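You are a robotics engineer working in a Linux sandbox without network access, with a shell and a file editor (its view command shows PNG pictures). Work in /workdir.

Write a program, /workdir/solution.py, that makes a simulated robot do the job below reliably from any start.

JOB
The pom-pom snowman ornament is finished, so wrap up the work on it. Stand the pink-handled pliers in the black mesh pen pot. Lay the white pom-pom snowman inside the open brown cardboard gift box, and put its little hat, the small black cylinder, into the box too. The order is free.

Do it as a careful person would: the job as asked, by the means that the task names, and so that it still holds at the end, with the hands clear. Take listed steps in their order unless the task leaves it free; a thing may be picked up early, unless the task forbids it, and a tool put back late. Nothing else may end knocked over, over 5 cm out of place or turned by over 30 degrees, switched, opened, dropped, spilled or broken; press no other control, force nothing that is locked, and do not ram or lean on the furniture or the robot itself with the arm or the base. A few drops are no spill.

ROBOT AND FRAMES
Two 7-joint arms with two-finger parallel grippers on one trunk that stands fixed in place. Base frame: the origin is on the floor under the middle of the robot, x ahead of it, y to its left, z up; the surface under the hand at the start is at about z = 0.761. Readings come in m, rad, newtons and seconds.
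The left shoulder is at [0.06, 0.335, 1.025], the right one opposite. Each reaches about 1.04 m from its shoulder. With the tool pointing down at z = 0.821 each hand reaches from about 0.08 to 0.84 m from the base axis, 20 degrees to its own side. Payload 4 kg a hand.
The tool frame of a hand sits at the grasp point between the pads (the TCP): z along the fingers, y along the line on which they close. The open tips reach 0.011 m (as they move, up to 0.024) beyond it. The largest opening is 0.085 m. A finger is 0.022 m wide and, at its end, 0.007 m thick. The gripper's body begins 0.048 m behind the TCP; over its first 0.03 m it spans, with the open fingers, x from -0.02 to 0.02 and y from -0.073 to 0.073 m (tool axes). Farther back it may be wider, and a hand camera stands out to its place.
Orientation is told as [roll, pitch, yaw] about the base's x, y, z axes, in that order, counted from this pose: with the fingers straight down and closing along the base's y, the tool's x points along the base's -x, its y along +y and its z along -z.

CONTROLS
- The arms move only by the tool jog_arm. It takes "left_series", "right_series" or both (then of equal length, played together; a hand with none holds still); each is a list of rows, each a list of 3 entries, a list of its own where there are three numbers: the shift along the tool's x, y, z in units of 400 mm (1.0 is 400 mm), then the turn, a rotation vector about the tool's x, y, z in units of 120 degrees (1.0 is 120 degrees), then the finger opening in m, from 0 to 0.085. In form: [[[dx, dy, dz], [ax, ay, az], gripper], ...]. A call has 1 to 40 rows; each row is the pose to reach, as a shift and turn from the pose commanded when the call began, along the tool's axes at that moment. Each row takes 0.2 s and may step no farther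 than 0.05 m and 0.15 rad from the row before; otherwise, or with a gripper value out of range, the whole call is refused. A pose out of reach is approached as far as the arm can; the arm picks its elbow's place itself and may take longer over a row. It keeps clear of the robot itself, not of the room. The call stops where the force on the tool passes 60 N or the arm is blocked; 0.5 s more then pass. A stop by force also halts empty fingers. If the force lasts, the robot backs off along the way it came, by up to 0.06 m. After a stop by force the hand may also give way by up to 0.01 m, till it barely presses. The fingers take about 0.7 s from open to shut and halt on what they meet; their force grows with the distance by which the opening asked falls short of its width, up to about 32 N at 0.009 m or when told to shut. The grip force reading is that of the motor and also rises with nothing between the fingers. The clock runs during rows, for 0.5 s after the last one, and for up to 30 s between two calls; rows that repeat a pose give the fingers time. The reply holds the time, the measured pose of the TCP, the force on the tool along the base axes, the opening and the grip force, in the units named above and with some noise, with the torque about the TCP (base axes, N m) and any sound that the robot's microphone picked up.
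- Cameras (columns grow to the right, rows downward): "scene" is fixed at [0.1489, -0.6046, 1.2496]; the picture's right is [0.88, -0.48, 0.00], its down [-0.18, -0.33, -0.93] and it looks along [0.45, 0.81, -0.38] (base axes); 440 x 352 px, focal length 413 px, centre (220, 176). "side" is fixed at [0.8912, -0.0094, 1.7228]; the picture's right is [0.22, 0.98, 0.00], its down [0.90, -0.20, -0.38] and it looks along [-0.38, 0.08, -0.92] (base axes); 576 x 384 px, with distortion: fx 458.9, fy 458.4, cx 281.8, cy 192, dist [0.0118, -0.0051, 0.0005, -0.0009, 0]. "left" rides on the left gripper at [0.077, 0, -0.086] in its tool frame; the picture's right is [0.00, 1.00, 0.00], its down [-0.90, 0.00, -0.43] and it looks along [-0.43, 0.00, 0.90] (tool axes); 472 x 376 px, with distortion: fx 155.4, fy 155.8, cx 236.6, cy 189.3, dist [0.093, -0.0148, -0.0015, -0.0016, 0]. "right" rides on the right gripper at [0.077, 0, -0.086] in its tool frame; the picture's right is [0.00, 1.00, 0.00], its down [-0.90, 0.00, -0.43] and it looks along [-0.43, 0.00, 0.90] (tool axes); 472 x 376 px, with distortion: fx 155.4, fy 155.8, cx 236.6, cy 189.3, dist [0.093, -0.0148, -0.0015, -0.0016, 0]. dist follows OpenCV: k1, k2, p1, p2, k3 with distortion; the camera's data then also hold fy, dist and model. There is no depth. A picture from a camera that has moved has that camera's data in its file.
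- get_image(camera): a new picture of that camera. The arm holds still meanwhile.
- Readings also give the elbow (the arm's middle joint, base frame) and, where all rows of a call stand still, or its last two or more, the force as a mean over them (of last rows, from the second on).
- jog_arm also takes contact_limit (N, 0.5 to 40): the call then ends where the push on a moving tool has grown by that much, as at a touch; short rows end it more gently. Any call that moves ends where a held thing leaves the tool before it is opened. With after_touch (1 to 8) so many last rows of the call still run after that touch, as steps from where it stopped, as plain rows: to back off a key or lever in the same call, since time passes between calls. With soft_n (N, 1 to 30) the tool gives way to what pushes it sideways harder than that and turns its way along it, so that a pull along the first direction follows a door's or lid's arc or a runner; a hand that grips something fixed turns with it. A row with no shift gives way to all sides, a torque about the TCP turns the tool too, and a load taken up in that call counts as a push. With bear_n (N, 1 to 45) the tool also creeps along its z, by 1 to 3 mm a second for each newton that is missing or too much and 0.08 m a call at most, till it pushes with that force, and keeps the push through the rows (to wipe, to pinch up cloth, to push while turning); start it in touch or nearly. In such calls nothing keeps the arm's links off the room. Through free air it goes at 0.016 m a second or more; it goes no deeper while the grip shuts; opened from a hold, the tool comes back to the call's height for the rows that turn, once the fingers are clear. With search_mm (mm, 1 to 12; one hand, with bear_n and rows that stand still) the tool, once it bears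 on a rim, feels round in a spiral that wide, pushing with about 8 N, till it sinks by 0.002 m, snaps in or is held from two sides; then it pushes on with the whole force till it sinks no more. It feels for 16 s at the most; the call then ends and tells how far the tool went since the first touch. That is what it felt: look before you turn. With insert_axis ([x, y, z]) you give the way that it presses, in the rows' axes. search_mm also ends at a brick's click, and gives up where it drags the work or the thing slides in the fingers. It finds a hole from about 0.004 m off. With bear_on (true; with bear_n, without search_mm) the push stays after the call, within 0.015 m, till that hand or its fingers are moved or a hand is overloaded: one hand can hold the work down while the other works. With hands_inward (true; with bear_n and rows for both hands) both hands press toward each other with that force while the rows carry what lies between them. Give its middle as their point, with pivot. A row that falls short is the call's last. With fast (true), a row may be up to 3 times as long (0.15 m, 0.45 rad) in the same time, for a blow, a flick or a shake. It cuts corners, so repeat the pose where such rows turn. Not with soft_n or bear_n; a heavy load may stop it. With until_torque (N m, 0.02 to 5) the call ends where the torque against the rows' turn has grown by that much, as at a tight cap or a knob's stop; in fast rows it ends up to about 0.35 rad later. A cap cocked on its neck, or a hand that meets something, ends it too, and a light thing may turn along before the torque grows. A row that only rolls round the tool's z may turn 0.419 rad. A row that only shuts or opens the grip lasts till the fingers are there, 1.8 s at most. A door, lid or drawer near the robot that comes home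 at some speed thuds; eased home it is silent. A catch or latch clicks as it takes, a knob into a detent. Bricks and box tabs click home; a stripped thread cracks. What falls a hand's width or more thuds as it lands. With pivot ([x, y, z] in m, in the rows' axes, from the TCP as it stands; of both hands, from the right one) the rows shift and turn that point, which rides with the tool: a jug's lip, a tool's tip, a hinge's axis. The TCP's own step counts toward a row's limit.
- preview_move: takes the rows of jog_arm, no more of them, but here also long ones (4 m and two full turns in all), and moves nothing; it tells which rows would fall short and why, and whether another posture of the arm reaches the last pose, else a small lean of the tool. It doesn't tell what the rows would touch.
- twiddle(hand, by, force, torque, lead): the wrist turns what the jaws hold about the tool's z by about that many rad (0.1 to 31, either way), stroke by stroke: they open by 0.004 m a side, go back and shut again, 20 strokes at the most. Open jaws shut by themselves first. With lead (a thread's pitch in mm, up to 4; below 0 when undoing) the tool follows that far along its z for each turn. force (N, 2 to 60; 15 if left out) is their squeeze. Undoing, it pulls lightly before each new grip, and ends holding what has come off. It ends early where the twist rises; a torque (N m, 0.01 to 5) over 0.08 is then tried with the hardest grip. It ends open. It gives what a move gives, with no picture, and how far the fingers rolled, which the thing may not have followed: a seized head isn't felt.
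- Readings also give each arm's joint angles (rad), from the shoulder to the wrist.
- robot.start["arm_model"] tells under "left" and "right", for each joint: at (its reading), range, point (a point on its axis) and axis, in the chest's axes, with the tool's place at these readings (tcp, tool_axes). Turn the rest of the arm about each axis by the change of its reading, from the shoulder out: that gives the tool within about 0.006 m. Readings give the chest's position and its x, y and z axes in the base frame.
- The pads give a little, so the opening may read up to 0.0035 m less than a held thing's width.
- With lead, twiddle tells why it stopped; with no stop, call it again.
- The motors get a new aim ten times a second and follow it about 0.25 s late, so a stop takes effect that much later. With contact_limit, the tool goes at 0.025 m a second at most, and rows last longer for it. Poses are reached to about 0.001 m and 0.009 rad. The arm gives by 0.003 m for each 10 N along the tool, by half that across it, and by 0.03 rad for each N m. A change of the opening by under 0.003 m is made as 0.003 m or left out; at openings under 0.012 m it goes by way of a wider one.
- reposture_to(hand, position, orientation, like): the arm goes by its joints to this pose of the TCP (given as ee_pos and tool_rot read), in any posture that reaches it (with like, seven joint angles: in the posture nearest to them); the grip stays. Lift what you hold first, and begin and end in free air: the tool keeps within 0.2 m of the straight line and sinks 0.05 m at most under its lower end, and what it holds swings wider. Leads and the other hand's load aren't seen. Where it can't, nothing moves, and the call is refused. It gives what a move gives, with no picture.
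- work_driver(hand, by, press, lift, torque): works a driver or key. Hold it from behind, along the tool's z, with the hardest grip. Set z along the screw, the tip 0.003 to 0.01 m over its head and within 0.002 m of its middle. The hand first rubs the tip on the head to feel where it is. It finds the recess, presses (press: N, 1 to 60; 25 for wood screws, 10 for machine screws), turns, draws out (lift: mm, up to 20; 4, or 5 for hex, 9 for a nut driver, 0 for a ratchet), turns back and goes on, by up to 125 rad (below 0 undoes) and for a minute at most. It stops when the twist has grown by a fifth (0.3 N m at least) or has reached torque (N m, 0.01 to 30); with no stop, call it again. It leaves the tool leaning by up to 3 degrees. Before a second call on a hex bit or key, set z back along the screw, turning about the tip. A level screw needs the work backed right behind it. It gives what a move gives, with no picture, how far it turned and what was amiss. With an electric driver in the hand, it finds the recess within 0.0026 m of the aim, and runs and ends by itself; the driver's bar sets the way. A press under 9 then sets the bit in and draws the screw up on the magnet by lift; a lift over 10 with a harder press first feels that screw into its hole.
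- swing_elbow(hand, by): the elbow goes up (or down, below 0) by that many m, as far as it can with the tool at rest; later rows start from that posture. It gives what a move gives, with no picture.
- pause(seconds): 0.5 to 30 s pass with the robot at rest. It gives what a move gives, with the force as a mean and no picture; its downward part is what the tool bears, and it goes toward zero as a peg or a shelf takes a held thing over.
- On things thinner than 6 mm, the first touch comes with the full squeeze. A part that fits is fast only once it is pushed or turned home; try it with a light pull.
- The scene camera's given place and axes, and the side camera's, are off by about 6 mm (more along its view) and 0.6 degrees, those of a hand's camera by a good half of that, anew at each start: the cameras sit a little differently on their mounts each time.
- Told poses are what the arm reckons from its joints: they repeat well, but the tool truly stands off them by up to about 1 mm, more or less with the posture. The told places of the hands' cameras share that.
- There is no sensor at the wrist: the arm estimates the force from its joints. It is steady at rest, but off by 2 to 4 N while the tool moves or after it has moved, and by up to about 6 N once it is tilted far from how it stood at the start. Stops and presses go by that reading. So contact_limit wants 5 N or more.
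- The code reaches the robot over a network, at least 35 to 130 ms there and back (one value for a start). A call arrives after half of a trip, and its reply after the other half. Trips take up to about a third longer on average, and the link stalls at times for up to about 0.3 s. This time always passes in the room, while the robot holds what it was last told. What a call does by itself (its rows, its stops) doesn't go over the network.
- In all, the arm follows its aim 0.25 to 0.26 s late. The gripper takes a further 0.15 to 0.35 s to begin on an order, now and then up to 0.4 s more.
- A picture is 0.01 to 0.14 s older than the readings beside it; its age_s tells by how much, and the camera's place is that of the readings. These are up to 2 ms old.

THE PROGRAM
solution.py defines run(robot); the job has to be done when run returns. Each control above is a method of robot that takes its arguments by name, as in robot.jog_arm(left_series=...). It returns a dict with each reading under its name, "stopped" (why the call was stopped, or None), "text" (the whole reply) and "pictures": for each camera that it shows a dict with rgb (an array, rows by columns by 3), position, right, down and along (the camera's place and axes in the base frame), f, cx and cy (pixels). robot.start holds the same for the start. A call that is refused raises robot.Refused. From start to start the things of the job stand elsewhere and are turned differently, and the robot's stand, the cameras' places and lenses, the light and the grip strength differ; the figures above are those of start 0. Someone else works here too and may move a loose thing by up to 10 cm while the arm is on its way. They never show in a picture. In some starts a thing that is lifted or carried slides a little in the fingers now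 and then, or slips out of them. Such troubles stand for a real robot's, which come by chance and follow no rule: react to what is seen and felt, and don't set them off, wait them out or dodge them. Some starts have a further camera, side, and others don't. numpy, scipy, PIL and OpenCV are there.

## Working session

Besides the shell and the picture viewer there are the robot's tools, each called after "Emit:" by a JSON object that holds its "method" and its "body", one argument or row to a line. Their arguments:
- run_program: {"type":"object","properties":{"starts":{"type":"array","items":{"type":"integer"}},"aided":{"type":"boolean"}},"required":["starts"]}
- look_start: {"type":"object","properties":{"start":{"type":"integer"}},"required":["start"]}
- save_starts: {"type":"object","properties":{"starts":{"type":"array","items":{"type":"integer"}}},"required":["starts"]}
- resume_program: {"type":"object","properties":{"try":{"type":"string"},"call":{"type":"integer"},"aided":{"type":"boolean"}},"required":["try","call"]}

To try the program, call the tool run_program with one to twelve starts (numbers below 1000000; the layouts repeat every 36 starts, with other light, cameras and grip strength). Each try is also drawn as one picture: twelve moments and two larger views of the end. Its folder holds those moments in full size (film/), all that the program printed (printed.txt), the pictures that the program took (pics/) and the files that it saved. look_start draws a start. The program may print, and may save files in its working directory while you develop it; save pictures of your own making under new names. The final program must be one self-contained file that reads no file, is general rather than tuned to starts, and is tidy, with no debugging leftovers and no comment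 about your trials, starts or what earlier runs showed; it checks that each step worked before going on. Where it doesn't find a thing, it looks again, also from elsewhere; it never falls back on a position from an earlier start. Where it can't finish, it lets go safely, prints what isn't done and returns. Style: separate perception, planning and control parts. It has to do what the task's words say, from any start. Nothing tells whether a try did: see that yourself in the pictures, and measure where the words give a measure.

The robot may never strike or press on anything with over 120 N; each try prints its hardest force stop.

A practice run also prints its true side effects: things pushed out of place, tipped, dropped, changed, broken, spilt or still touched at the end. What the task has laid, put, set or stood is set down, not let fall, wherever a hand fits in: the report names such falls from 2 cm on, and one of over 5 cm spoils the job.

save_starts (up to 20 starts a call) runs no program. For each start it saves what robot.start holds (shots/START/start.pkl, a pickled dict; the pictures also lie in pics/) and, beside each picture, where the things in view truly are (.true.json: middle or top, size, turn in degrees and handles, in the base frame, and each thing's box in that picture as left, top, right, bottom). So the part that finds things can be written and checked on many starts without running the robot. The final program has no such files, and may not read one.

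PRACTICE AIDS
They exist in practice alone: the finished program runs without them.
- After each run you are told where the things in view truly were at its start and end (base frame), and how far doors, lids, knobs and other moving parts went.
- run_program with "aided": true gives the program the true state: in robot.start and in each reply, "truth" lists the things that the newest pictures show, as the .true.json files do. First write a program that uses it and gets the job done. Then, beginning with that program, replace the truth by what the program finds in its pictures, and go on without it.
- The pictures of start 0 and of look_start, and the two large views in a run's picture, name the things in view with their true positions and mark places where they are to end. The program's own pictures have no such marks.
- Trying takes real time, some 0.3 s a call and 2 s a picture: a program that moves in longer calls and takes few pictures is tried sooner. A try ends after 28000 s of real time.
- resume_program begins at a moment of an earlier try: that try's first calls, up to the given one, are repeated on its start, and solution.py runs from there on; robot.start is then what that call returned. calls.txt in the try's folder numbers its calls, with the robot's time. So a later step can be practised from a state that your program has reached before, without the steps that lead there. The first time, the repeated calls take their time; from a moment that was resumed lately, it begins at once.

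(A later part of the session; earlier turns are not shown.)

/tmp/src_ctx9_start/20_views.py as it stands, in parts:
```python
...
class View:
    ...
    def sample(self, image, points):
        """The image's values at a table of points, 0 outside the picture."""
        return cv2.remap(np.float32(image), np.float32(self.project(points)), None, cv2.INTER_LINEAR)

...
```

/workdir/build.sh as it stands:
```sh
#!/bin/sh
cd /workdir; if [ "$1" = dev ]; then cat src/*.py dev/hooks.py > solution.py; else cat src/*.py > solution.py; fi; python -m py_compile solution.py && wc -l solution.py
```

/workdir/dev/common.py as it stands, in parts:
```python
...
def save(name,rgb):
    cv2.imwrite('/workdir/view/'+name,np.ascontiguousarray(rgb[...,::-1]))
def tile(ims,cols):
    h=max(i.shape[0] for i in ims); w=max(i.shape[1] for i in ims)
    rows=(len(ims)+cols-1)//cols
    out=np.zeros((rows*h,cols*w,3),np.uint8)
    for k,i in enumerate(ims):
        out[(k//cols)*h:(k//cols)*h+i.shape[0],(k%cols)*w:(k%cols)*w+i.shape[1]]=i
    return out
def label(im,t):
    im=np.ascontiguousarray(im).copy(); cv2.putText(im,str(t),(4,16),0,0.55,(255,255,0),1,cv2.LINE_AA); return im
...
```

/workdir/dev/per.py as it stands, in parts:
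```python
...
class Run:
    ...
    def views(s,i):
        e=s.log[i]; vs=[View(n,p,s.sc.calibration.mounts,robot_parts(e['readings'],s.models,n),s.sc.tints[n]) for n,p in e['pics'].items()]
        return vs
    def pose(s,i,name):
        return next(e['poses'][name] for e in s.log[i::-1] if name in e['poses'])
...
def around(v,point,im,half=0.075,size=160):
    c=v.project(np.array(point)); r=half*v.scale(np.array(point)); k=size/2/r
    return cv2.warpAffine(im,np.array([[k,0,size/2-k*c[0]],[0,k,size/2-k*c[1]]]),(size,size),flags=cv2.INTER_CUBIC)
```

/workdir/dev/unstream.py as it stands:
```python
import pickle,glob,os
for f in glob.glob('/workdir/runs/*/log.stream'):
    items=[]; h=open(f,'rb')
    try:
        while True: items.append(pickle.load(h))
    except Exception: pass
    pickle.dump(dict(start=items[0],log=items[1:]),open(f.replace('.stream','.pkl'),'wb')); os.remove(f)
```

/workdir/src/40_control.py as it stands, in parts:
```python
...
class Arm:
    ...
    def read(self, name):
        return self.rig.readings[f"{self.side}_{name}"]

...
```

Emit:
{"method": "run_program", "body": {
  "starts": [252,253,254,255,256,257,258,259],
  "aided": true
}}

```text
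start 252: the program ran to its end; ended at 207 s after 135 calls; force stops 0; side effects: none; picture: runs/035_start252/film.png
truly, at the start (base frame, m): cutting pliers middle [0.525, 0.028, 0.766], turned -154.0 degrees; pen pot middle [0.819, 0.206, 0.81], turned 174.0 degrees; pom-pom snowman middle [0.635, -0.128, 0.784]; gift box top [0.69, -0.01, 0.765], turned 0.0 degrees; toy hat crown middle [0.489, -0.158, 0.772], turned -150.0 degrees; gift box middle [0.69, -0.01, 0.796], turned 0.0 degrees; glue gun middle [0.656, -0.208, 0.81], turned 48.0 degrees; glue gun trigger middle [0.647, -0.219, 0.791], turned to -0.0 degrees (shut 0.0, open 16.0); pliers handle middle [0.515, 0.047, 0.766], turned to -0.0 degrees (shut 0.0, open 38.0); checked ribbon middle [0.507, 0.197, 0.766], its own corners [[0.498, 0.223, 0.763], [0.475, 0.145, 0.761], [0.476, 0.145, 0.77], [0.498, 0.223, 0.772]], 36% lying open; ribbon spool middle [0.514, 0.2, 0.767], turned -24.0 degrees; wire stand middle [0.68, -0.182, 0.767], turned to -0.0 degrees (shut 0.0, open 100.0); grey second winding arch middle [0.563, 0.287, 0.769], turned to 0.0 degrees (shut 0.0, open 120.0); pom-pom maker middle [0.569, 0.3, 0.771], turned -15.0 degrees; pipe cleaner middle [0.579, 0.205, 0.763]; drip tile middle [0.717, -0.158, 0.763], turned -42.0 degrees
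truly, at the end (base frame, m): cutting pliers middle [0.798, 0.178, 0.766], turned 163.0 degrees; pen pot middle [0.826, 0.205, 0.81], turned 175.0 degrees; pom-pom snowman middle [0.68, -0.022, 0.792]; gift box top [0.69, -0.009, 0.765], turned 0.0 degrees; toy hat crown middle [0.713, 0.015, 0.777], turned -27.0 degrees; gift box middle [0.69, -0.009, 0.796], turned 0.0 degrees
truly, parts that move: glue gun trigger turns from 0 (shut) to 16 (open) degrees: -0 at the start, -0 to -0 on the way, -0 at the end; pliers handle turns from 0 (shut) to 38 (open) degrees: -0 at the start, -0 to 37.1 on the way, 37.1 at the end; wire stand turns from 0 (shut) to 100 (open) degrees: -0 at the start, -0 to -0 on the way, -0 at the end; grey second winding arch turns from 0 (shut) to 120 (open) degrees: 0 at the start, 0 to 0 on the way, 0 at the end; grey first winding arch turns from 0 (shut) to 120 (open) degrees: -0 at the start, -0 to -0 on the way, -0 at the end; brown second winding arch turns from 0 (shut) to 120 (open) degrees: -0 at the start, -0 to -0 on the way, -0 at the end; brown first winding arch turns from 0 (shut) to 120 (open) degrees: 0 at the start, 0 to 0 on the way, 0 at the end; heat switch slides from 0 (shut) to 5 (open) mm: -0 at the start, -0 to -0 on the way, -0 at the end
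Setback with the hat: the right hand did not get through (the held thing left the tool).
Setback with the snowman: the right hand did not get through (the held thing left the tool).
Setback with the pliers: the left hand did not get through (the held thing left the tool).
Setback with the pliers: no way was found to take the pliers to the pot.
Setback with the pliers: no way was found to take the pliers to the pot.
Setback with the pliers: no way was found to take the pliers to the pot.
Setback with the pliers: no way was found to take the pliers to the pot.
Setback with the pliers: no way was found to take the pliers to the pot.
Setback with the pliers: no way was found to take the pliers to the pot.
Done: the hat into the box.
Done: the snowman into the box.
Not done: the pliers into the pot.
t 207 looks 43 cpu 67 mem 313

start 253: the program ran to its end; ended at 234 s after 160 calls; force stops 0; side effects: none; picture: runs/035_start253/film.png
truly, at the start (base frame, m): cutting pliers middle [0.709, 0.069, 0.772], turned 104.0 degrees; pen pot middle [0.827, 0.229, 0.81], turned -123.0 degrees; pom-pom snowman middle [0.685, -0.178, 0.784]; gift box top [0.747, -0.073, 0.765], turned 179.0 degrees; toy hat crown middle [0.587, -0.232, 0.772], turned 117.0 degrees; gift box middle [0.747, -0.073, 0.796], turned 179.0 degrees; checked ribbon middle [0.557, 0.147, 0.766], its own corners [[0.548, 0.173, 0.763], [0.525, 0.095, 0.761], [0.526, 0.095, 0.77], [0.548, 0.173, 0.772]], 36% lying open; ribbon spool middle [0.564, 0.15, 0.767], turned -24.0 degrees; pipe cleaner middle [0.629, 0.155, 0.764]; grey second winding arch middle [0.613, 0.237, 0.769], turned to 0.0 degrees (shut 0.0, open 120.0); pom-pom maker middle [0.619, 0.25, 0.771], turned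 -15.0 degrees; grey first winding arch middle [0.624, 0.262, 0.769], turned to -0.0 degrees (shut 0.0, open 120.0); brown second winding arch middle [0.626, 0.293, 0.769], turned to -0.0 degrees (shut 0.0, open 120.0); pom-pom maker middle [0.642, 0.297, 0.771], turned -70.0 degrees; pipe cleaner middle [0.676, 0.05, 0.763]; brown first winding arch middle [0.658, 0.3, 0.769], turned to 0.0 degrees (shut 0.0, open 120.0)
truly, at the end (base frame, m): cutting pliers middle [0.84, 0.213, 0.843], turned 162.0 degrees; pen pot middle [0.827, 0.229, 0.81], turned -123.0 degrees; pom-pom snowman middle [0.724, -0.071, 0.806]; gift box top [0.747, -0.073, 0.765], turned 179.0 degrees; toy hat crown middle [0.772, -0.048, 0.777], turned 97.0 degrees; gift box middle [0.747, -0.073, 0.796], turned 179.0 degrees
truly, parts that move: grey second winding arch turns from 0 (shut) to 120 (open) degrees: 0 at the start, 0 to 0 on the way, 0 at the end; grey first winding arch turns from 0 (shut) to 120 (open) degrees: -0 at the start, -0 to -0 on the way, -0 at the end; brown second winding arch turns from 0 (shut) to 120 (open) degrees: -0 at the start, -0 to -0 on the way, -0 at the end; brown first winding arch turns from 0 (shut) to 120 (open) degrees: 0 at the start, 0 to 0 on the way, 0 at the end; pliers handle turns from 0 (shut) to 38 (open) degrees: 0.2 at the start, -0 to 6.2 on the way, 6.2 at the end; wire stand turns from 0 (shut) to 100 (open) degrees: -0 at the start, -0 to -0 on the way, -0 at the end; heat switch slides from 0 (shut) to 5 (open) mm: -0 at the start, -0 to -0 on the way, -0 at the end; glue gun trigger turns from 0 (shut) to 16 (open) degrees: -0 at the start, -0 to -0 on the way, -0 at the end
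Setback with the hat: the right hand did not get through (the held thing left the tool).
Setback with the snowman: the right hand did not get through (the held thing left the tool).
Setback with the pliers: the left hand did not get through (stopped in row 5 (left hand): the held thing left the tool; the commanded pose is now the measured one).
Setback with the pliers: the left hand did not get through (the held thing left the tool).
Done: the hat into the box.
Done: the snowman into the box.
Done: the pliers into the pot.
t 234 looks 50 cpu 62 mem 244

start 254: the program ran to its end; ended at 243 s after 147 calls; force stops 0; side effects: none; picture: runs/035_start254/film.png
truly, at the start (base frame, m): cutting pliers middle [0.552, 0.017, 0.766], turned 78.0 degrees; pen pot middle [0.951, 0.045, 0.81], turned 66.0 degrees; pom-pom snowman middle [0.606, -0.151, 0.784]; gift box top [0.728, -0.106, 0.765], turned -45.0 degrees; toy hat crown middle [0.467, -0.093, 0.772], turned -74.0 degrees; gift box middle [0.728, -0.106, 0.796], turned -45.0 degrees; pliers handle middle [0.573, 0.014, 0.766], turned to -0.0 degrees (shut 0.0, open 38.0); glue gun middle [0.564, -0.223, 0.81], turned 3.0 degrees; glue gun trigger middle [0.55, -0.223, 0.791], turned to -0.0 degrees (shut 0.0, open 16.0); checked ribbon middle [0.745, 0.17, 0.766], its own corners [[0.757, 0.194, 0.763], [0.686, 0.156, 0.761], [0.686, 0.155, 0.77], [0.757, 0.194, 0.772]], 36% lying open; ribbon spool middle [0.753, 0.167, 0.767], turned -69.0 degrees
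truly, at the end (base frame, m): cutting pliers middle [0.997, 0.009, 0.766], turned -146.0 degrees; pen pot middle [0.934, 0.059, 0.81], turned 81.0 degrees; pom-pom snowman middle [0.728, -0.124, 0.792]; gift box top [0.729, -0.106, 0.765], turned -45.0 degrees; toy hat crown middle [0.761, -0.102, 0.776], turned -92.0 degrees; gift box middle [0.729, -0.106, 0.796], turned -45.0 degrees
truly, parts that move: pliers handle turns from 0 (shut) to 38 (open) degrees: -0 at the start, -0 to -0 on the way, -0 at the end; glue gun trigger turns from 0 (shut) to 16 (open) degrees: -0 at the start, -0 to -0 on the way, -0 at the end; grey second winding arch turns from 0 (shut) to 120 (open) degrees: 0 at the start, 0 to 0 on the way, 0 at the end; grey first winding arch turns from 0 (shut) to 120 (open) degrees: -0 at the start, -0 to -0 on the way, -0 at the end; brown second winding arch turns from 0 (shut) to 120 (open) degrees: -0 at the start, -0 to -0 on the way, -0 at the end; wire stand turns from 0 (shut) to 100 (open) degrees: -0 at the start, -0 to -0 on the way, -0 at the end; heat switch slides from 0 (shut) to 5 (open) mm: -0 at the start, -0 to -0 on the way, -0 at the end; brown first winding arch turns from 0 (shut) to 120 (open) degrees: 0 at the start, 0 to 0 on the way, 0 at the end
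Setback with the hat: the right hand did not get through (the held thing left the tool).
Setback with the snowman: the right hand did not get through (the held thing left the tool).
Setback with the pliers: the left hand did not get through (stopped in row 7 (left hand): the held thing left the tool; the commanded pose is now the measured one).
Setback with the pliers: the left hand did not get through (the held thing left the tool).
Setback with the pliers: no way was found to take the pliers to the pot.
Setback with the pliers: no way was found to take the pliers to the pot.
Setback with the pliers: no way was found to take the pliers to the pot.
Setback with the pliers: no way was found to take the pliers to the pot.
Setback with the pliers: no way was found to take the pliers to the pot.
Setback with the pliers: no way was found to take the pliers to the pot.
Done: the hat into the box.
Done: the snowman into the box.
Not done: the pliers into the pot.
t 242 looks 47 cpu 92 mem 312

start 255: the program ran to its end; ended at 398 s after 229 calls; force stops 0; side effects: none; picture: runs/035_start255/film.png
truly, at the start (base frame, m): cutting pliers middle [0.503, 0.083, 0.766], turned 165.0 degrees; pen pot middle [0.773, 0.26, 0.81], turned -16.0 degrees; pom-pom snowman middle [0.635, -0.128, 0.784]; gift box top [0.482, -0.051, 0.765], turned 128.0 degrees; toy hat crown middle [0.446, -0.244, 0.772], turned 123.0 degrees; gift box middle [0.482, -0.051, 0.796], turned 128.0 degrees; glue gun middle [0.656, -0.208, 0.81], turned 48.0 degrees; pliers handle middle [0.508, 0.104, 0.766], turned to -0.0 degrees (shut 0.0, open 38.0); wire stand middle [0.68, -0.182, 0.767], turned to -0.0 degrees (shut 0.0, open 100.0); checked ribbon middle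 [0.507, 0.197, 0.766], its own corners [[0.498, 0.223, 0.763], [0.475, 0.145, 0.761], [0.476, 0.145, 0.77], [0.498, 0.223, 0.772]], 36% lying open; ribbon spool middle [0.514, 0.2, 0.767], turned -24.0 degrees; drip tile middle [0.717, -0.158, 0.763], turned -42.0 degrees
truly, at the end (base frame, m): cutting pliers middle [0.802, 0.26, 0.842], turned 174.0 degrees; pen pot middle [0.783, 0.251, 0.81], turned -17.0 degrees; pom-pom snowman middle [0.469, -0.05, 0.805]; gift box top [0.482, -0.051, 0.765], turned 128.0 degrees; toy hat crown middle [0.509, -0.053, 0.777], turned 157.0 degrees; gift box middle [0.482, -0.051, 0.796], turned 128.0 degrees
truly, parts that move: pliers handle turns from 0 (shut) to 38 (open) degrees: -0 at the start, -0 to 16.3 on the way, 1.6 at the end; wire stand turns from 0 (shut) to 100 (open) degrees: -0 at the start, -0 to -0 on the way, -0 at the end; grey second winding arch turns from 0 (shut) to 120 (open) degrees: 0 at the start, 0 to 0 on the way, 0 at the end; grey first winding arch turns from 0 (shut) to 120 (open) degrees: -0 at the start, -0 to -0 on the way, -0 at the end; brown second winding arch turns from 0 (shut) to 120 (open) degrees: -0 at the start, -0 to -0 on the way, -0 at the end; glue gun trigger turns from 0 (shut) to 16 (open) degrees: -0 at the start, -0 to -0 on the way, -0 at the end; heat switch slides from 0 (shut) to 5 (open) mm: -0 at the start, -0 to -0 on the way, -0 at the end; brown first winding arch turns from 0 (shut) to 120 (open) degrees: 0 at the start, 0 to 0 on the way, 0 at the end
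Setback with the hat: the right hand did not get through (the held thing left the tool).
Setback with the snowman: the right hand did not get through (the held thing left the tool).
Setback with the snowman: what looked like the snowman from afar is something else.
Setback with the snowman: the fingers no longer hold the snowman as they did.
Setback with the snowman: no way was found to take the snowman to the box.
Setback with the snowman: no way was found to take the snowman to the box.
Setback with the snowman: no way was found to take the snowman to the box.
Setback with the pliers: the left hand did not get through (the held thing left the tool).
Setback with the pliers: the pliers had to be moved to a better place first.
Setback with the snowman: what looked like the snowman from afar is something else.
Setback with the snowman: what looked like the snowman from afar is something else.
Setback with the snowman: the cameras show the snowman out of place.
Setback with the snowman: what looked like the snowman from afar is something else.
Setback with the snowman: no way was found to take the snowman to the box.
Setback with the snowman: no way was found to take the snowman to the box.
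Setback with the snowman: no way was found to take the snowman to the box.
Done: the hat into the box.
Not done: the snowman into the box.
Done: the pliers into the pot.
t 398 looks 70 cpu 160 mem 342

start 256: the program ran to its end; ended at 205 s after 142 calls; force stops 0; side effects: none; picture: runs/035_start256/film.png
truly, at the start (base frame, m): cutting pliers middle [0.466, 0.049, 0.766], turned 48.0 degrees; pen pot middle [0.907, -0.043, 0.81], turned 147.0 degrees; pom-pom snowman middle [0.536, -0.151, 0.784]; gift box top [0.62, -0.108, 0.766], turned 133.0 degrees; toy hat crown middle [0.458, -0.09, 0.772], turned -142.0 degrees; gift box middle [0.621, -0.109, 0.797], turned 133.0 degrees; glue gun middle [0.494, -0.222, 0.81], turned 3.0 degrees; glue gun trigger middle [0.479, -0.223, 0.791], turned to -0.0 degrees (shut 0.0, open 16.0); drip tile middle [0.572, -0.23, 0.763], turned -87.0 degrees; pliers handle middle [0.483, 0.035, 0.766], turned to -0.0 degrees (shut 0.0, open 38.0)
truly, at the end (base frame, m): cutting pliers middle [0.917, -0.055, 0.835], turned 139.0 degrees; pen pot middle [0.92, -0.042, 0.81], turned 146.0 degrees; pom-pom snowman middle [0.602, -0.107, 0.79]; gift box top [0.621, -0.109, 0.765], turned 134.0 degrees; toy hat crown middle [0.628, -0.086, 0.776], turned -94.0 degrees; gift box middle [0.621, -0.109, 0.796], turned 134.0 degrees
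truly, parts that move: glue gun trigger turns from 0 (shut) to 16 (open) degrees: -0 at the start, -0 to -0 on the way, -0 at the end; pliers handle turns from 0 (shut) to 38 (open) degrees: -0 at the start, -0 to 4 on the way, -0 at the end; grey second winding arch turns from 0 (shut) to 120 (open) degrees: 0 at the start, 0 to 0 on the way, 0 at the end; grey first winding arch turns from 0 (shut) to 120 (open) degrees: -0 at the start, -0 to -0 on the way, -0 at the end; brown second winding arch turns from 0 (shut) to 120 (open) degrees: -0 at the start, -0 to -0 on the way, -0 at the end; wire stand turns from 0 (shut) to 100 (open) degrees: -0 at the start, -0 to -0 on the way, -0 at the end; heat switch slides from 0 (shut) to 5 (open) mm: -0 at the start, -0 to -0 on the way, -0 at the end; brown first winding arch turns from 0 (shut) to 120 (open) degrees: 0 at the start, 0 to 0 on the way, 0 at the end
Setback with the snowman: the right hand did not get through (the held thing left the tool).
Setback with the pliers: the left hand did not get through (the held thing left the tool).
Setback with the pliers: the left hand did not get through (stopped in row 6 (left hand): the held thing left the tool; the commanded pose is now the measured one).
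Setback with the pliers: the hand stopped short on its way down into the pot.
Done: the hat into the box.
Done: the snowman into the box.
Done: the pliers into the pot.
t 205 looks 45 cpu 63 mem 236

start 257: the program ran to its end; ended at 221 s after 150 calls; force stops 0; side effects: none; picture: runs/035_start257/film.png
truly, at the start (base frame, m): cutting pliers middle [0.643, 0.099, 0.766], turned -23.0 degrees; pen pot middle [0.951, 0.065, 0.81], turned 23.0 degrees; pom-pom snowman middle [0.606, -0.151, 0.784]; gift box top [0.728, -0.106, 0.765], turned -45.0 degrees; toy hat crown middle [0.632, -0.049, 0.773], turned 50.0 degrees; gift box middle [0.728, -0.106, 0.796], turned -45.0 degrees; glue gun middle [0.564, -0.222, 0.81], turned 3.0 degrees; glue gun trigger middle [0.55, -0.223, 0.791], turned to -0.0 degrees (shut 0.0, open 16.0); wire stand middle [0.6, -0.221, 0.767], turned to -0.0 degrees (shut 0.0, open 100.0); pliers handle middle [0.636, 0.079, 0.766], turned to -0.0 degrees (shut 0.0, open 38.0); drip tile middle [0.643, -0.23, 0.763], turned -87.0 degrees
truly, at the end (base frame, m): cutting pliers middle [0.964, 0.049, 0.841], turned 157.0 degrees; pen pot middle [0.951, 0.065, 0.81], turned 23.0 degrees; pom-pom snowman middle [0.725, -0.105, 0.789]; toy hat crown middle [0.752, -0.103, 0.776], turned 156.0 degrees; gift box middle [0.729, -0.106, 0.796], turned -45.0 degrees
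truly, parts that move: glue gun trigger turns from 0 (shut) to 16 (open) degrees: -0 at the start, -0 to -0 on the way, -0 at the end; wire stand turns from 0 (shut) to 100 (open) degrees: -0 at the start, -0 to -0 on the way, -0 at the end; pliers handle turns from 0 (shut) to 38 (open) degrees: -0 at the start, -0 to -0 on the way, 0 at the end; grey second winding arch turns from 0 (shut) to 120 (open) degrees: 0 at the start, 0 to 0 on the way, 0 at the end; grey first winding arch turns from 0 (shut) to 120 (open) degrees: -0 at the start, -0 to -0 on the way, -0 at the end; brown second winding arch turns from 0 (shut) to 120 (open) degrees: -0 at the start, -0 to -0 on the way, -0 at the end; heat switch slides from 0 (shut) to 5 (open) mm: -0 at the start, -0 to -0 on the way, -0 at the end; brown first winding arch turns from 0 (shut) to 120 (open) degrees: 0 at the start, 0 to 0 on the way, 0 at the end
Setback with the hat: the right hand did not get through (the held thing left the tool).
Setback with the snowman: the right hand did not get through (the held thing left the tool).
Setback with the pliers: the right hand did not get through (the held thing left the tool).
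Done: the hat into the box.
Done: the snowman into the box.
Done: the pliers into the pot.
t 221 looks 47 cpu 58 mem 230

start 258: the program ran to its end; ended at 244 s after 164 calls; force stops 0; side effects: none; picture: runs/035_start258/film.png
truly, at the start (base frame, m): cutting pliers middle [0.591, 0.196, 0.766], turned 48.0 degrees; pen pot middle [0.943, 0.1, 0.81], turned 162.0 degrees; pom-pom snowman middle [0.606, -0.08, 0.784]; gift box top [0.731, -0.052, 0.765], turned -23.0 degrees; toy hat crown middle [0.512, 0.119, 0.772], turned 135.0 degrees; gift box middle [0.731, -0.052, 0.796], turned -23.0 degrees; glue gun middle [0.564, -0.152, 0.81], turned 3.0 degrees; wire stand middle [0.6, -0.15, 0.767], turned to -0.0 degrees (shut 0.0, open 100.0); pliers handle middle [0.608, 0.183, 0.766], turned to -0.0 degrees (shut 0.0, open 38.0); drip tile middle [0.643, -0.159, 0.763], turned -87.0 degrees
truly, at the end (base frame, m): cutting pliers middle [0.959, 0.087, 0.843], turned 163.0 degrees; pen pot middle [0.943, 0.1, 0.81], turned 162.0 degrees; pom-pom snowman middle [0.743, -0.066, 0.79]; gift box top [0.733, -0.053, 0.765], turned -23.0 degrees; toy hat crown middle [0.785, -0.046, 0.777], turned -27.0 degrees; gift box middle [0.733, -0.053, 0.796], turned -23.0 degrees
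truly, parts that move: wire stand turns from 0 (shut) to 100 (open) degrees: -0 at the start, -0 to -0 on the way, -0 at the end; pliers handle turns from 0 (shut) to 38 (open) degrees: -0 at the start, -0 to 1.2 on the way, 1.2 at the end; grey second winding arch turns from 0 (shut) to 120 (open) degrees: 0 at the start, 0 to 0 on the way, 0 at the end; grey first winding arch turns from 0 (shut) to 120 (open) degrees: -0 at the start, -0 to -0 on the way, -0 at the end; brown second winding arch turns from 0 (shut) to 120 (open) degrees: -0 at the start, -0 to -0 on the way, -0 at the end; glue gun trigger turns from 0 (shut) to 16 (open) degrees: -0 at the start, -0 to -0 on the way, -0 at the end; heat switch slides from 0 (shut) to 5 (open) mm: -0 at the start, -0 to -0 on the way, -0 at the end; brown first winding arch turns from 0 (shut) to 120 (open) degrees: 0 at the start, 0 to 0 on the way, 0 at the end
Setback with the hat: the cameras show the hat out of place.
Setback with the hat: the right hand did not get through (the held thing left the tool).
Setback with the snowman: the right hand did not get through (the held thing left the tool).
Setback with the pliers: the left hand did not get through (the held thing left the tool).
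Setback with the pliers: the cameras show the pot out of place.
Done: the hat into the box.
Done: the snowman into the box.
Done: the pliers into the pot.
t 244 looks 52 cpu 71 mem 249

start 259: the program ran to its end; ended at 258 s after 173 calls; force stops 0; side effects: none; picture: runs/035_start259/film.png
truly, at the start (base frame, m): cutting pliers middle [0.517, 0.062, 0.766], turned 134.0 degrees; pen pot middle [0.814, 0.272, 0.81], turned -177.0 degrees; pom-pom snowman middle [0.635, -0.128, 0.784]; gift box top [0.713, -0.006, 0.765], turned 164.0 degrees; toy hat crown middle [0.41, -0.237, 0.772], turned -100.0 degrees; gift box middle [0.713, -0.006, 0.796], turned 164.0 degrees; glue gun middle [0.656, -0.208, 0.81], turned 48.0 degrees; checked ribbon middle [0.507, 0.197, 0.766], its own corners [[0.498, 0.223, 0.763], [0.475, 0.145, 0.761], [0.476, 0.145, 0.77], [0.498, 0.223, 0.772]], 36% lying open; ribbon spool middle [0.514, 0.2, 0.767], turned -24.0 degrees; glue gun trigger middle [0.646, -0.219, 0.791], turned to -0.0 degrees (shut 0.0, open 16.0); pliers handle middle [0.531, 0.078, 0.766], turned to -0.0 degrees (shut 0.0, open 38.0); pipe cleaner middle [0.579, 0.205, 0.763]; grey second winding arch middle [0.563, 0.287, 0.769], turned to 0.0 degrees (shut 0.0, open 120.0); pom-pom maker middle [0.569, 0.3, 0.771], turned -15.0 degrees; wire stand middle [0.68, -0.182, 0.767], turned to -0.0 degrees (shut 0.0, open 100.0); grey first winding arch middle [0.574, 0.312, 0.769], turned to -0.0 degrees (shut 0.0, open 120.0)
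truly, at the end (base frame, m): cutting pliers middle [0.854, 0.257, 0.843], turned -174.0 degrees; pen pot middle [0.835, 0.267, 0.81], turned -171.0 degrees; pom-pom snowman middle [0.706, -0.006, 0.791]; toy hat crown middle [0.734, 0.01, 0.777], turned -113.0 degrees; gift box middle [0.713, -0.006, 0.796], turned 164.0 degrees
truly, parts that move: glue gun trigger turns from 0 (shut) to 16 (open) degrees: -0 at the start, -0 to -0 on the way, -0 at the end; pliers handle turns from 0 (shut) to 38 (open) degrees: -0 at the start, -0 to 5.4 on the way, 0.1 at the end; grey second winding arch turns from 0 (shut) to 120 (open) degrees: 0 at the start, 0 to 0 on the way, 0 at the end; wire stand turns from 0 (shut) to 100 (open) degrees: -0 at the start, -0 to -0 on the way, -0 at the end; grey first winding arch turns from 0 (shut) to 120 (open) degrees: -0 at the start, -0 to -0 on the way, -0 at the end; brown second winding arch turns from 0 (shut) to 120 (open) degrees: -0 at the start, -0 to -0 on the way, -0 at the end; brown first winding arch turns from 0 (shut) to 120 (open) degrees: 0 at the start, 0 to 0 on the way, 0 at the end; heat switch slides from 0 (shut) to 5 (open) mm: -0 at the start, -0 to -0 on the way, -0 at the end
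Setback with the hat: the right hand did not get through (the held thing left the tool).
Setback with the snowman: the right hand did not get through (the held thing left the tool).
Setback with the pliers: the left hand did not get through (the held thing left the tool).
Done: the hat into the box.
Done: the snowman into the box.
Done: the pliers into the pot.
t 258 looks 56 cpu 73 mem 239
```

```bash
cd /workdir && python dev/brief.py 035 | cut -c1-170 | grep -A16 -E "start25[245]" | grep -v "^--" | head -60; cat > /tmp/a.py <<'E'
exec(open('/workdir/dev/per.py').read())
ims=[]
for run,P in (('035_start252',[0.81,0.19,0.77]),('035_start254',[0.96,0.03,0.77])):
    R=Run(run)
    for i in (len(R.log)-1,):
        for v in R.views(i):
            ims.append(label(around(v,P,v.rgb,0.18,320),run[-3:]+' %d '%i+v.name))
R=Run('035_start255'); P=[0.482,-0.051,0.79]; c=[]
for i in range(len(R.log)):
    if R.log[i]['truth'].get('pom-pom snowman',{}).get('centre',[0])[0]<0.5:
        for v in R.views(i):
            d=P-v.pose[:3,3]
            if v.sample(v.clear,np.array([[P]]))[0,0]>.9 and -d[2]/np.linalg.norm(d)>0.8: c.append(label(around(v,P,v.rgb,0.1,320),'255 %d '%i+v.name))
ims+=c[:6]
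save('a.png',tile(ims,4))
E
python /tmp/a.py
```

```text
== 035_start252 hat 0.53-0.84 s0 sno 0.52-0.59 s0 pli 0.75-0.79 s0 | 
          DROPPED (stopped) hat [620,-65,918]
          DROPPED (stopped) snowman [680,-4,898]
    180 place l 2  [775,206,1014] [2,59,171] F [-2,0,2] w 0.0664 0.1  heard: thud
          DROPPED (stopped) pliers [775,206,1014]
    look 36 UNCONFIRMED pot sight 1.00 agree 0.84 shift 10
    search pliers 3 views ([802,206,766],'tilt',0,'agree 0.62','spread',36,'') true [798,178,766]
== 035_start253 hat 0.38-0.77 s0 sno 0.58-0.58 s0 pli 0.79-0.83 s5 | 
          DROPPED (stopped) hat [659,-174,918]
          DROPPED (stopped) snowman [723,-116,942]
    157 pick/rise l 7  [724,44,860] [0,7,104] F [0,1,1] w 0.0365 0.1 stopped in row 5 (left hand): the held thing left the tool; the commanded pose is now the measured on
    182 place l 2  [756,82,920] [-5,14,122] F [0,0,0] w 0.0655 0.0  heard: thud
          DROPPED (stopped) pliers [756,83,920]
== 035_start254 hat 0.55-0.89 s0 sno 0.64-0.64 s0 pli 0.81-0.82 s0 | 
    63 place r 2  [517,-62,914] [3,13,-167] F [0,-2,-1] w 0.0367 0.1  heard: thud
          DROPPED (stopped) hat [517,-62,914]
          DROPPED (stopped) snowman [689,-79,925]
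    166 pick/rise l 7  [553,-19,903] [0,0,78] F [1,0,-1] w 0.0364 0.0 stopped in row 7 (left hand): the held thing left the tool; the commanded pose is now the measured o
    198 place l 2  [943,71,1017] [-7,72,156] F [2,2,1] w 0.0661 0.1  heard: thud
          DROPPED (stopped) pliers [942,71,1016]
    look 39 search pliers 3 views NOT FOUND true [997,9,766]
    look 40 UNCONFIRMED pot sight 0.87 agree 0.65 shift 23
== 035_start255 hat 0.36-0.36 s0 sno 0.29-0.60 s13 pli 0.47-0.77 s0 | 
          DROPPED (stopped) hat [465,-90,932]
          DROPPED (stopped) snowman [514,-62,943]
    look 16 search snowman 3 views NOT FOUND true [468,-50,804]
    search snowman 6 views ([458,-43,827],'tilt',0,'agree 0.73','') true [468,-50,804]
    look 19 search snowman 10 views NOT FOUND true [468,-50,804]
    look 20 search snowman 13 views NOT FOUND true [468,-50,804]
    look 26 ['right'] load snowman seen True merit 0.56 slid 13 d[11,0,2] [0,4,0]
    search snowman 3 views ([453,-62,787],'tilt',0,'agree 0.39','') true [469,-50,805]
    look 34 UNCONFIRMED snowman sight 0.57 agree 0.56 shift 49
    look 34 search snowman 1 views NOT FOUND true [469,-50,805]
    241 place l 2  [711,292,1006] [-4,52,170] F [-1,1,4] w 0.0659 0.0  heard: thud
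          DROPPED (stopped) pliers [711,292,1006]
    look 39 UNCONFIRMED pot sight 0.91 agree 0.56 shift 14
    search snowman 10 views ([459,-59,828],'tilt',9,'agree 0.55','') true [469,-50,805]
    ... 24
== 035_start256 hat 0.66-0.88 s0 sno 0.37-0.40 s0 pli 0.65-0.75 s0 | 
```

View /workdir/view/a.png

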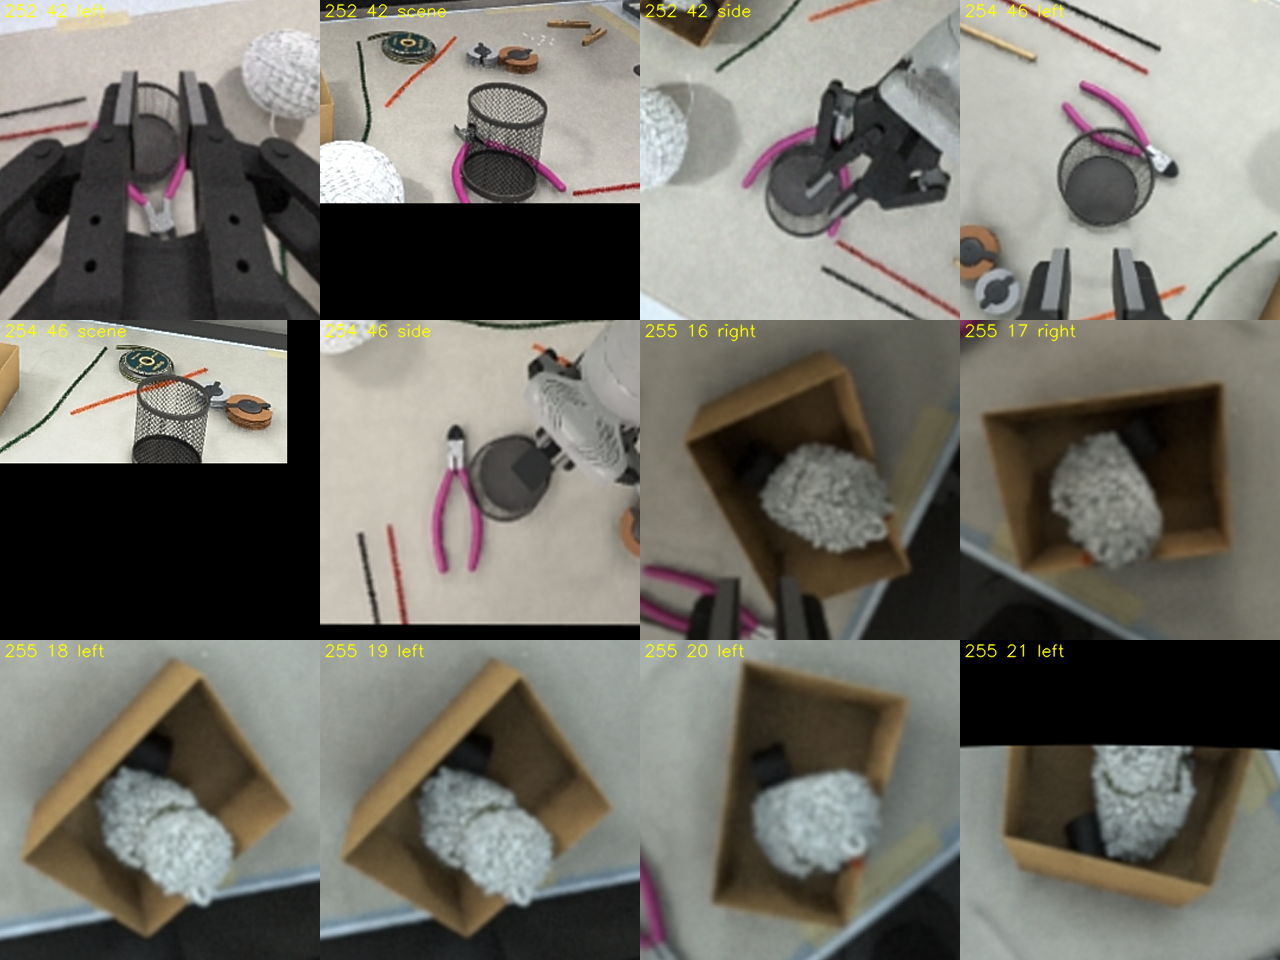

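```bash
cd /workdir && ./build.sh dev
```

```text
2001 solution.py
```

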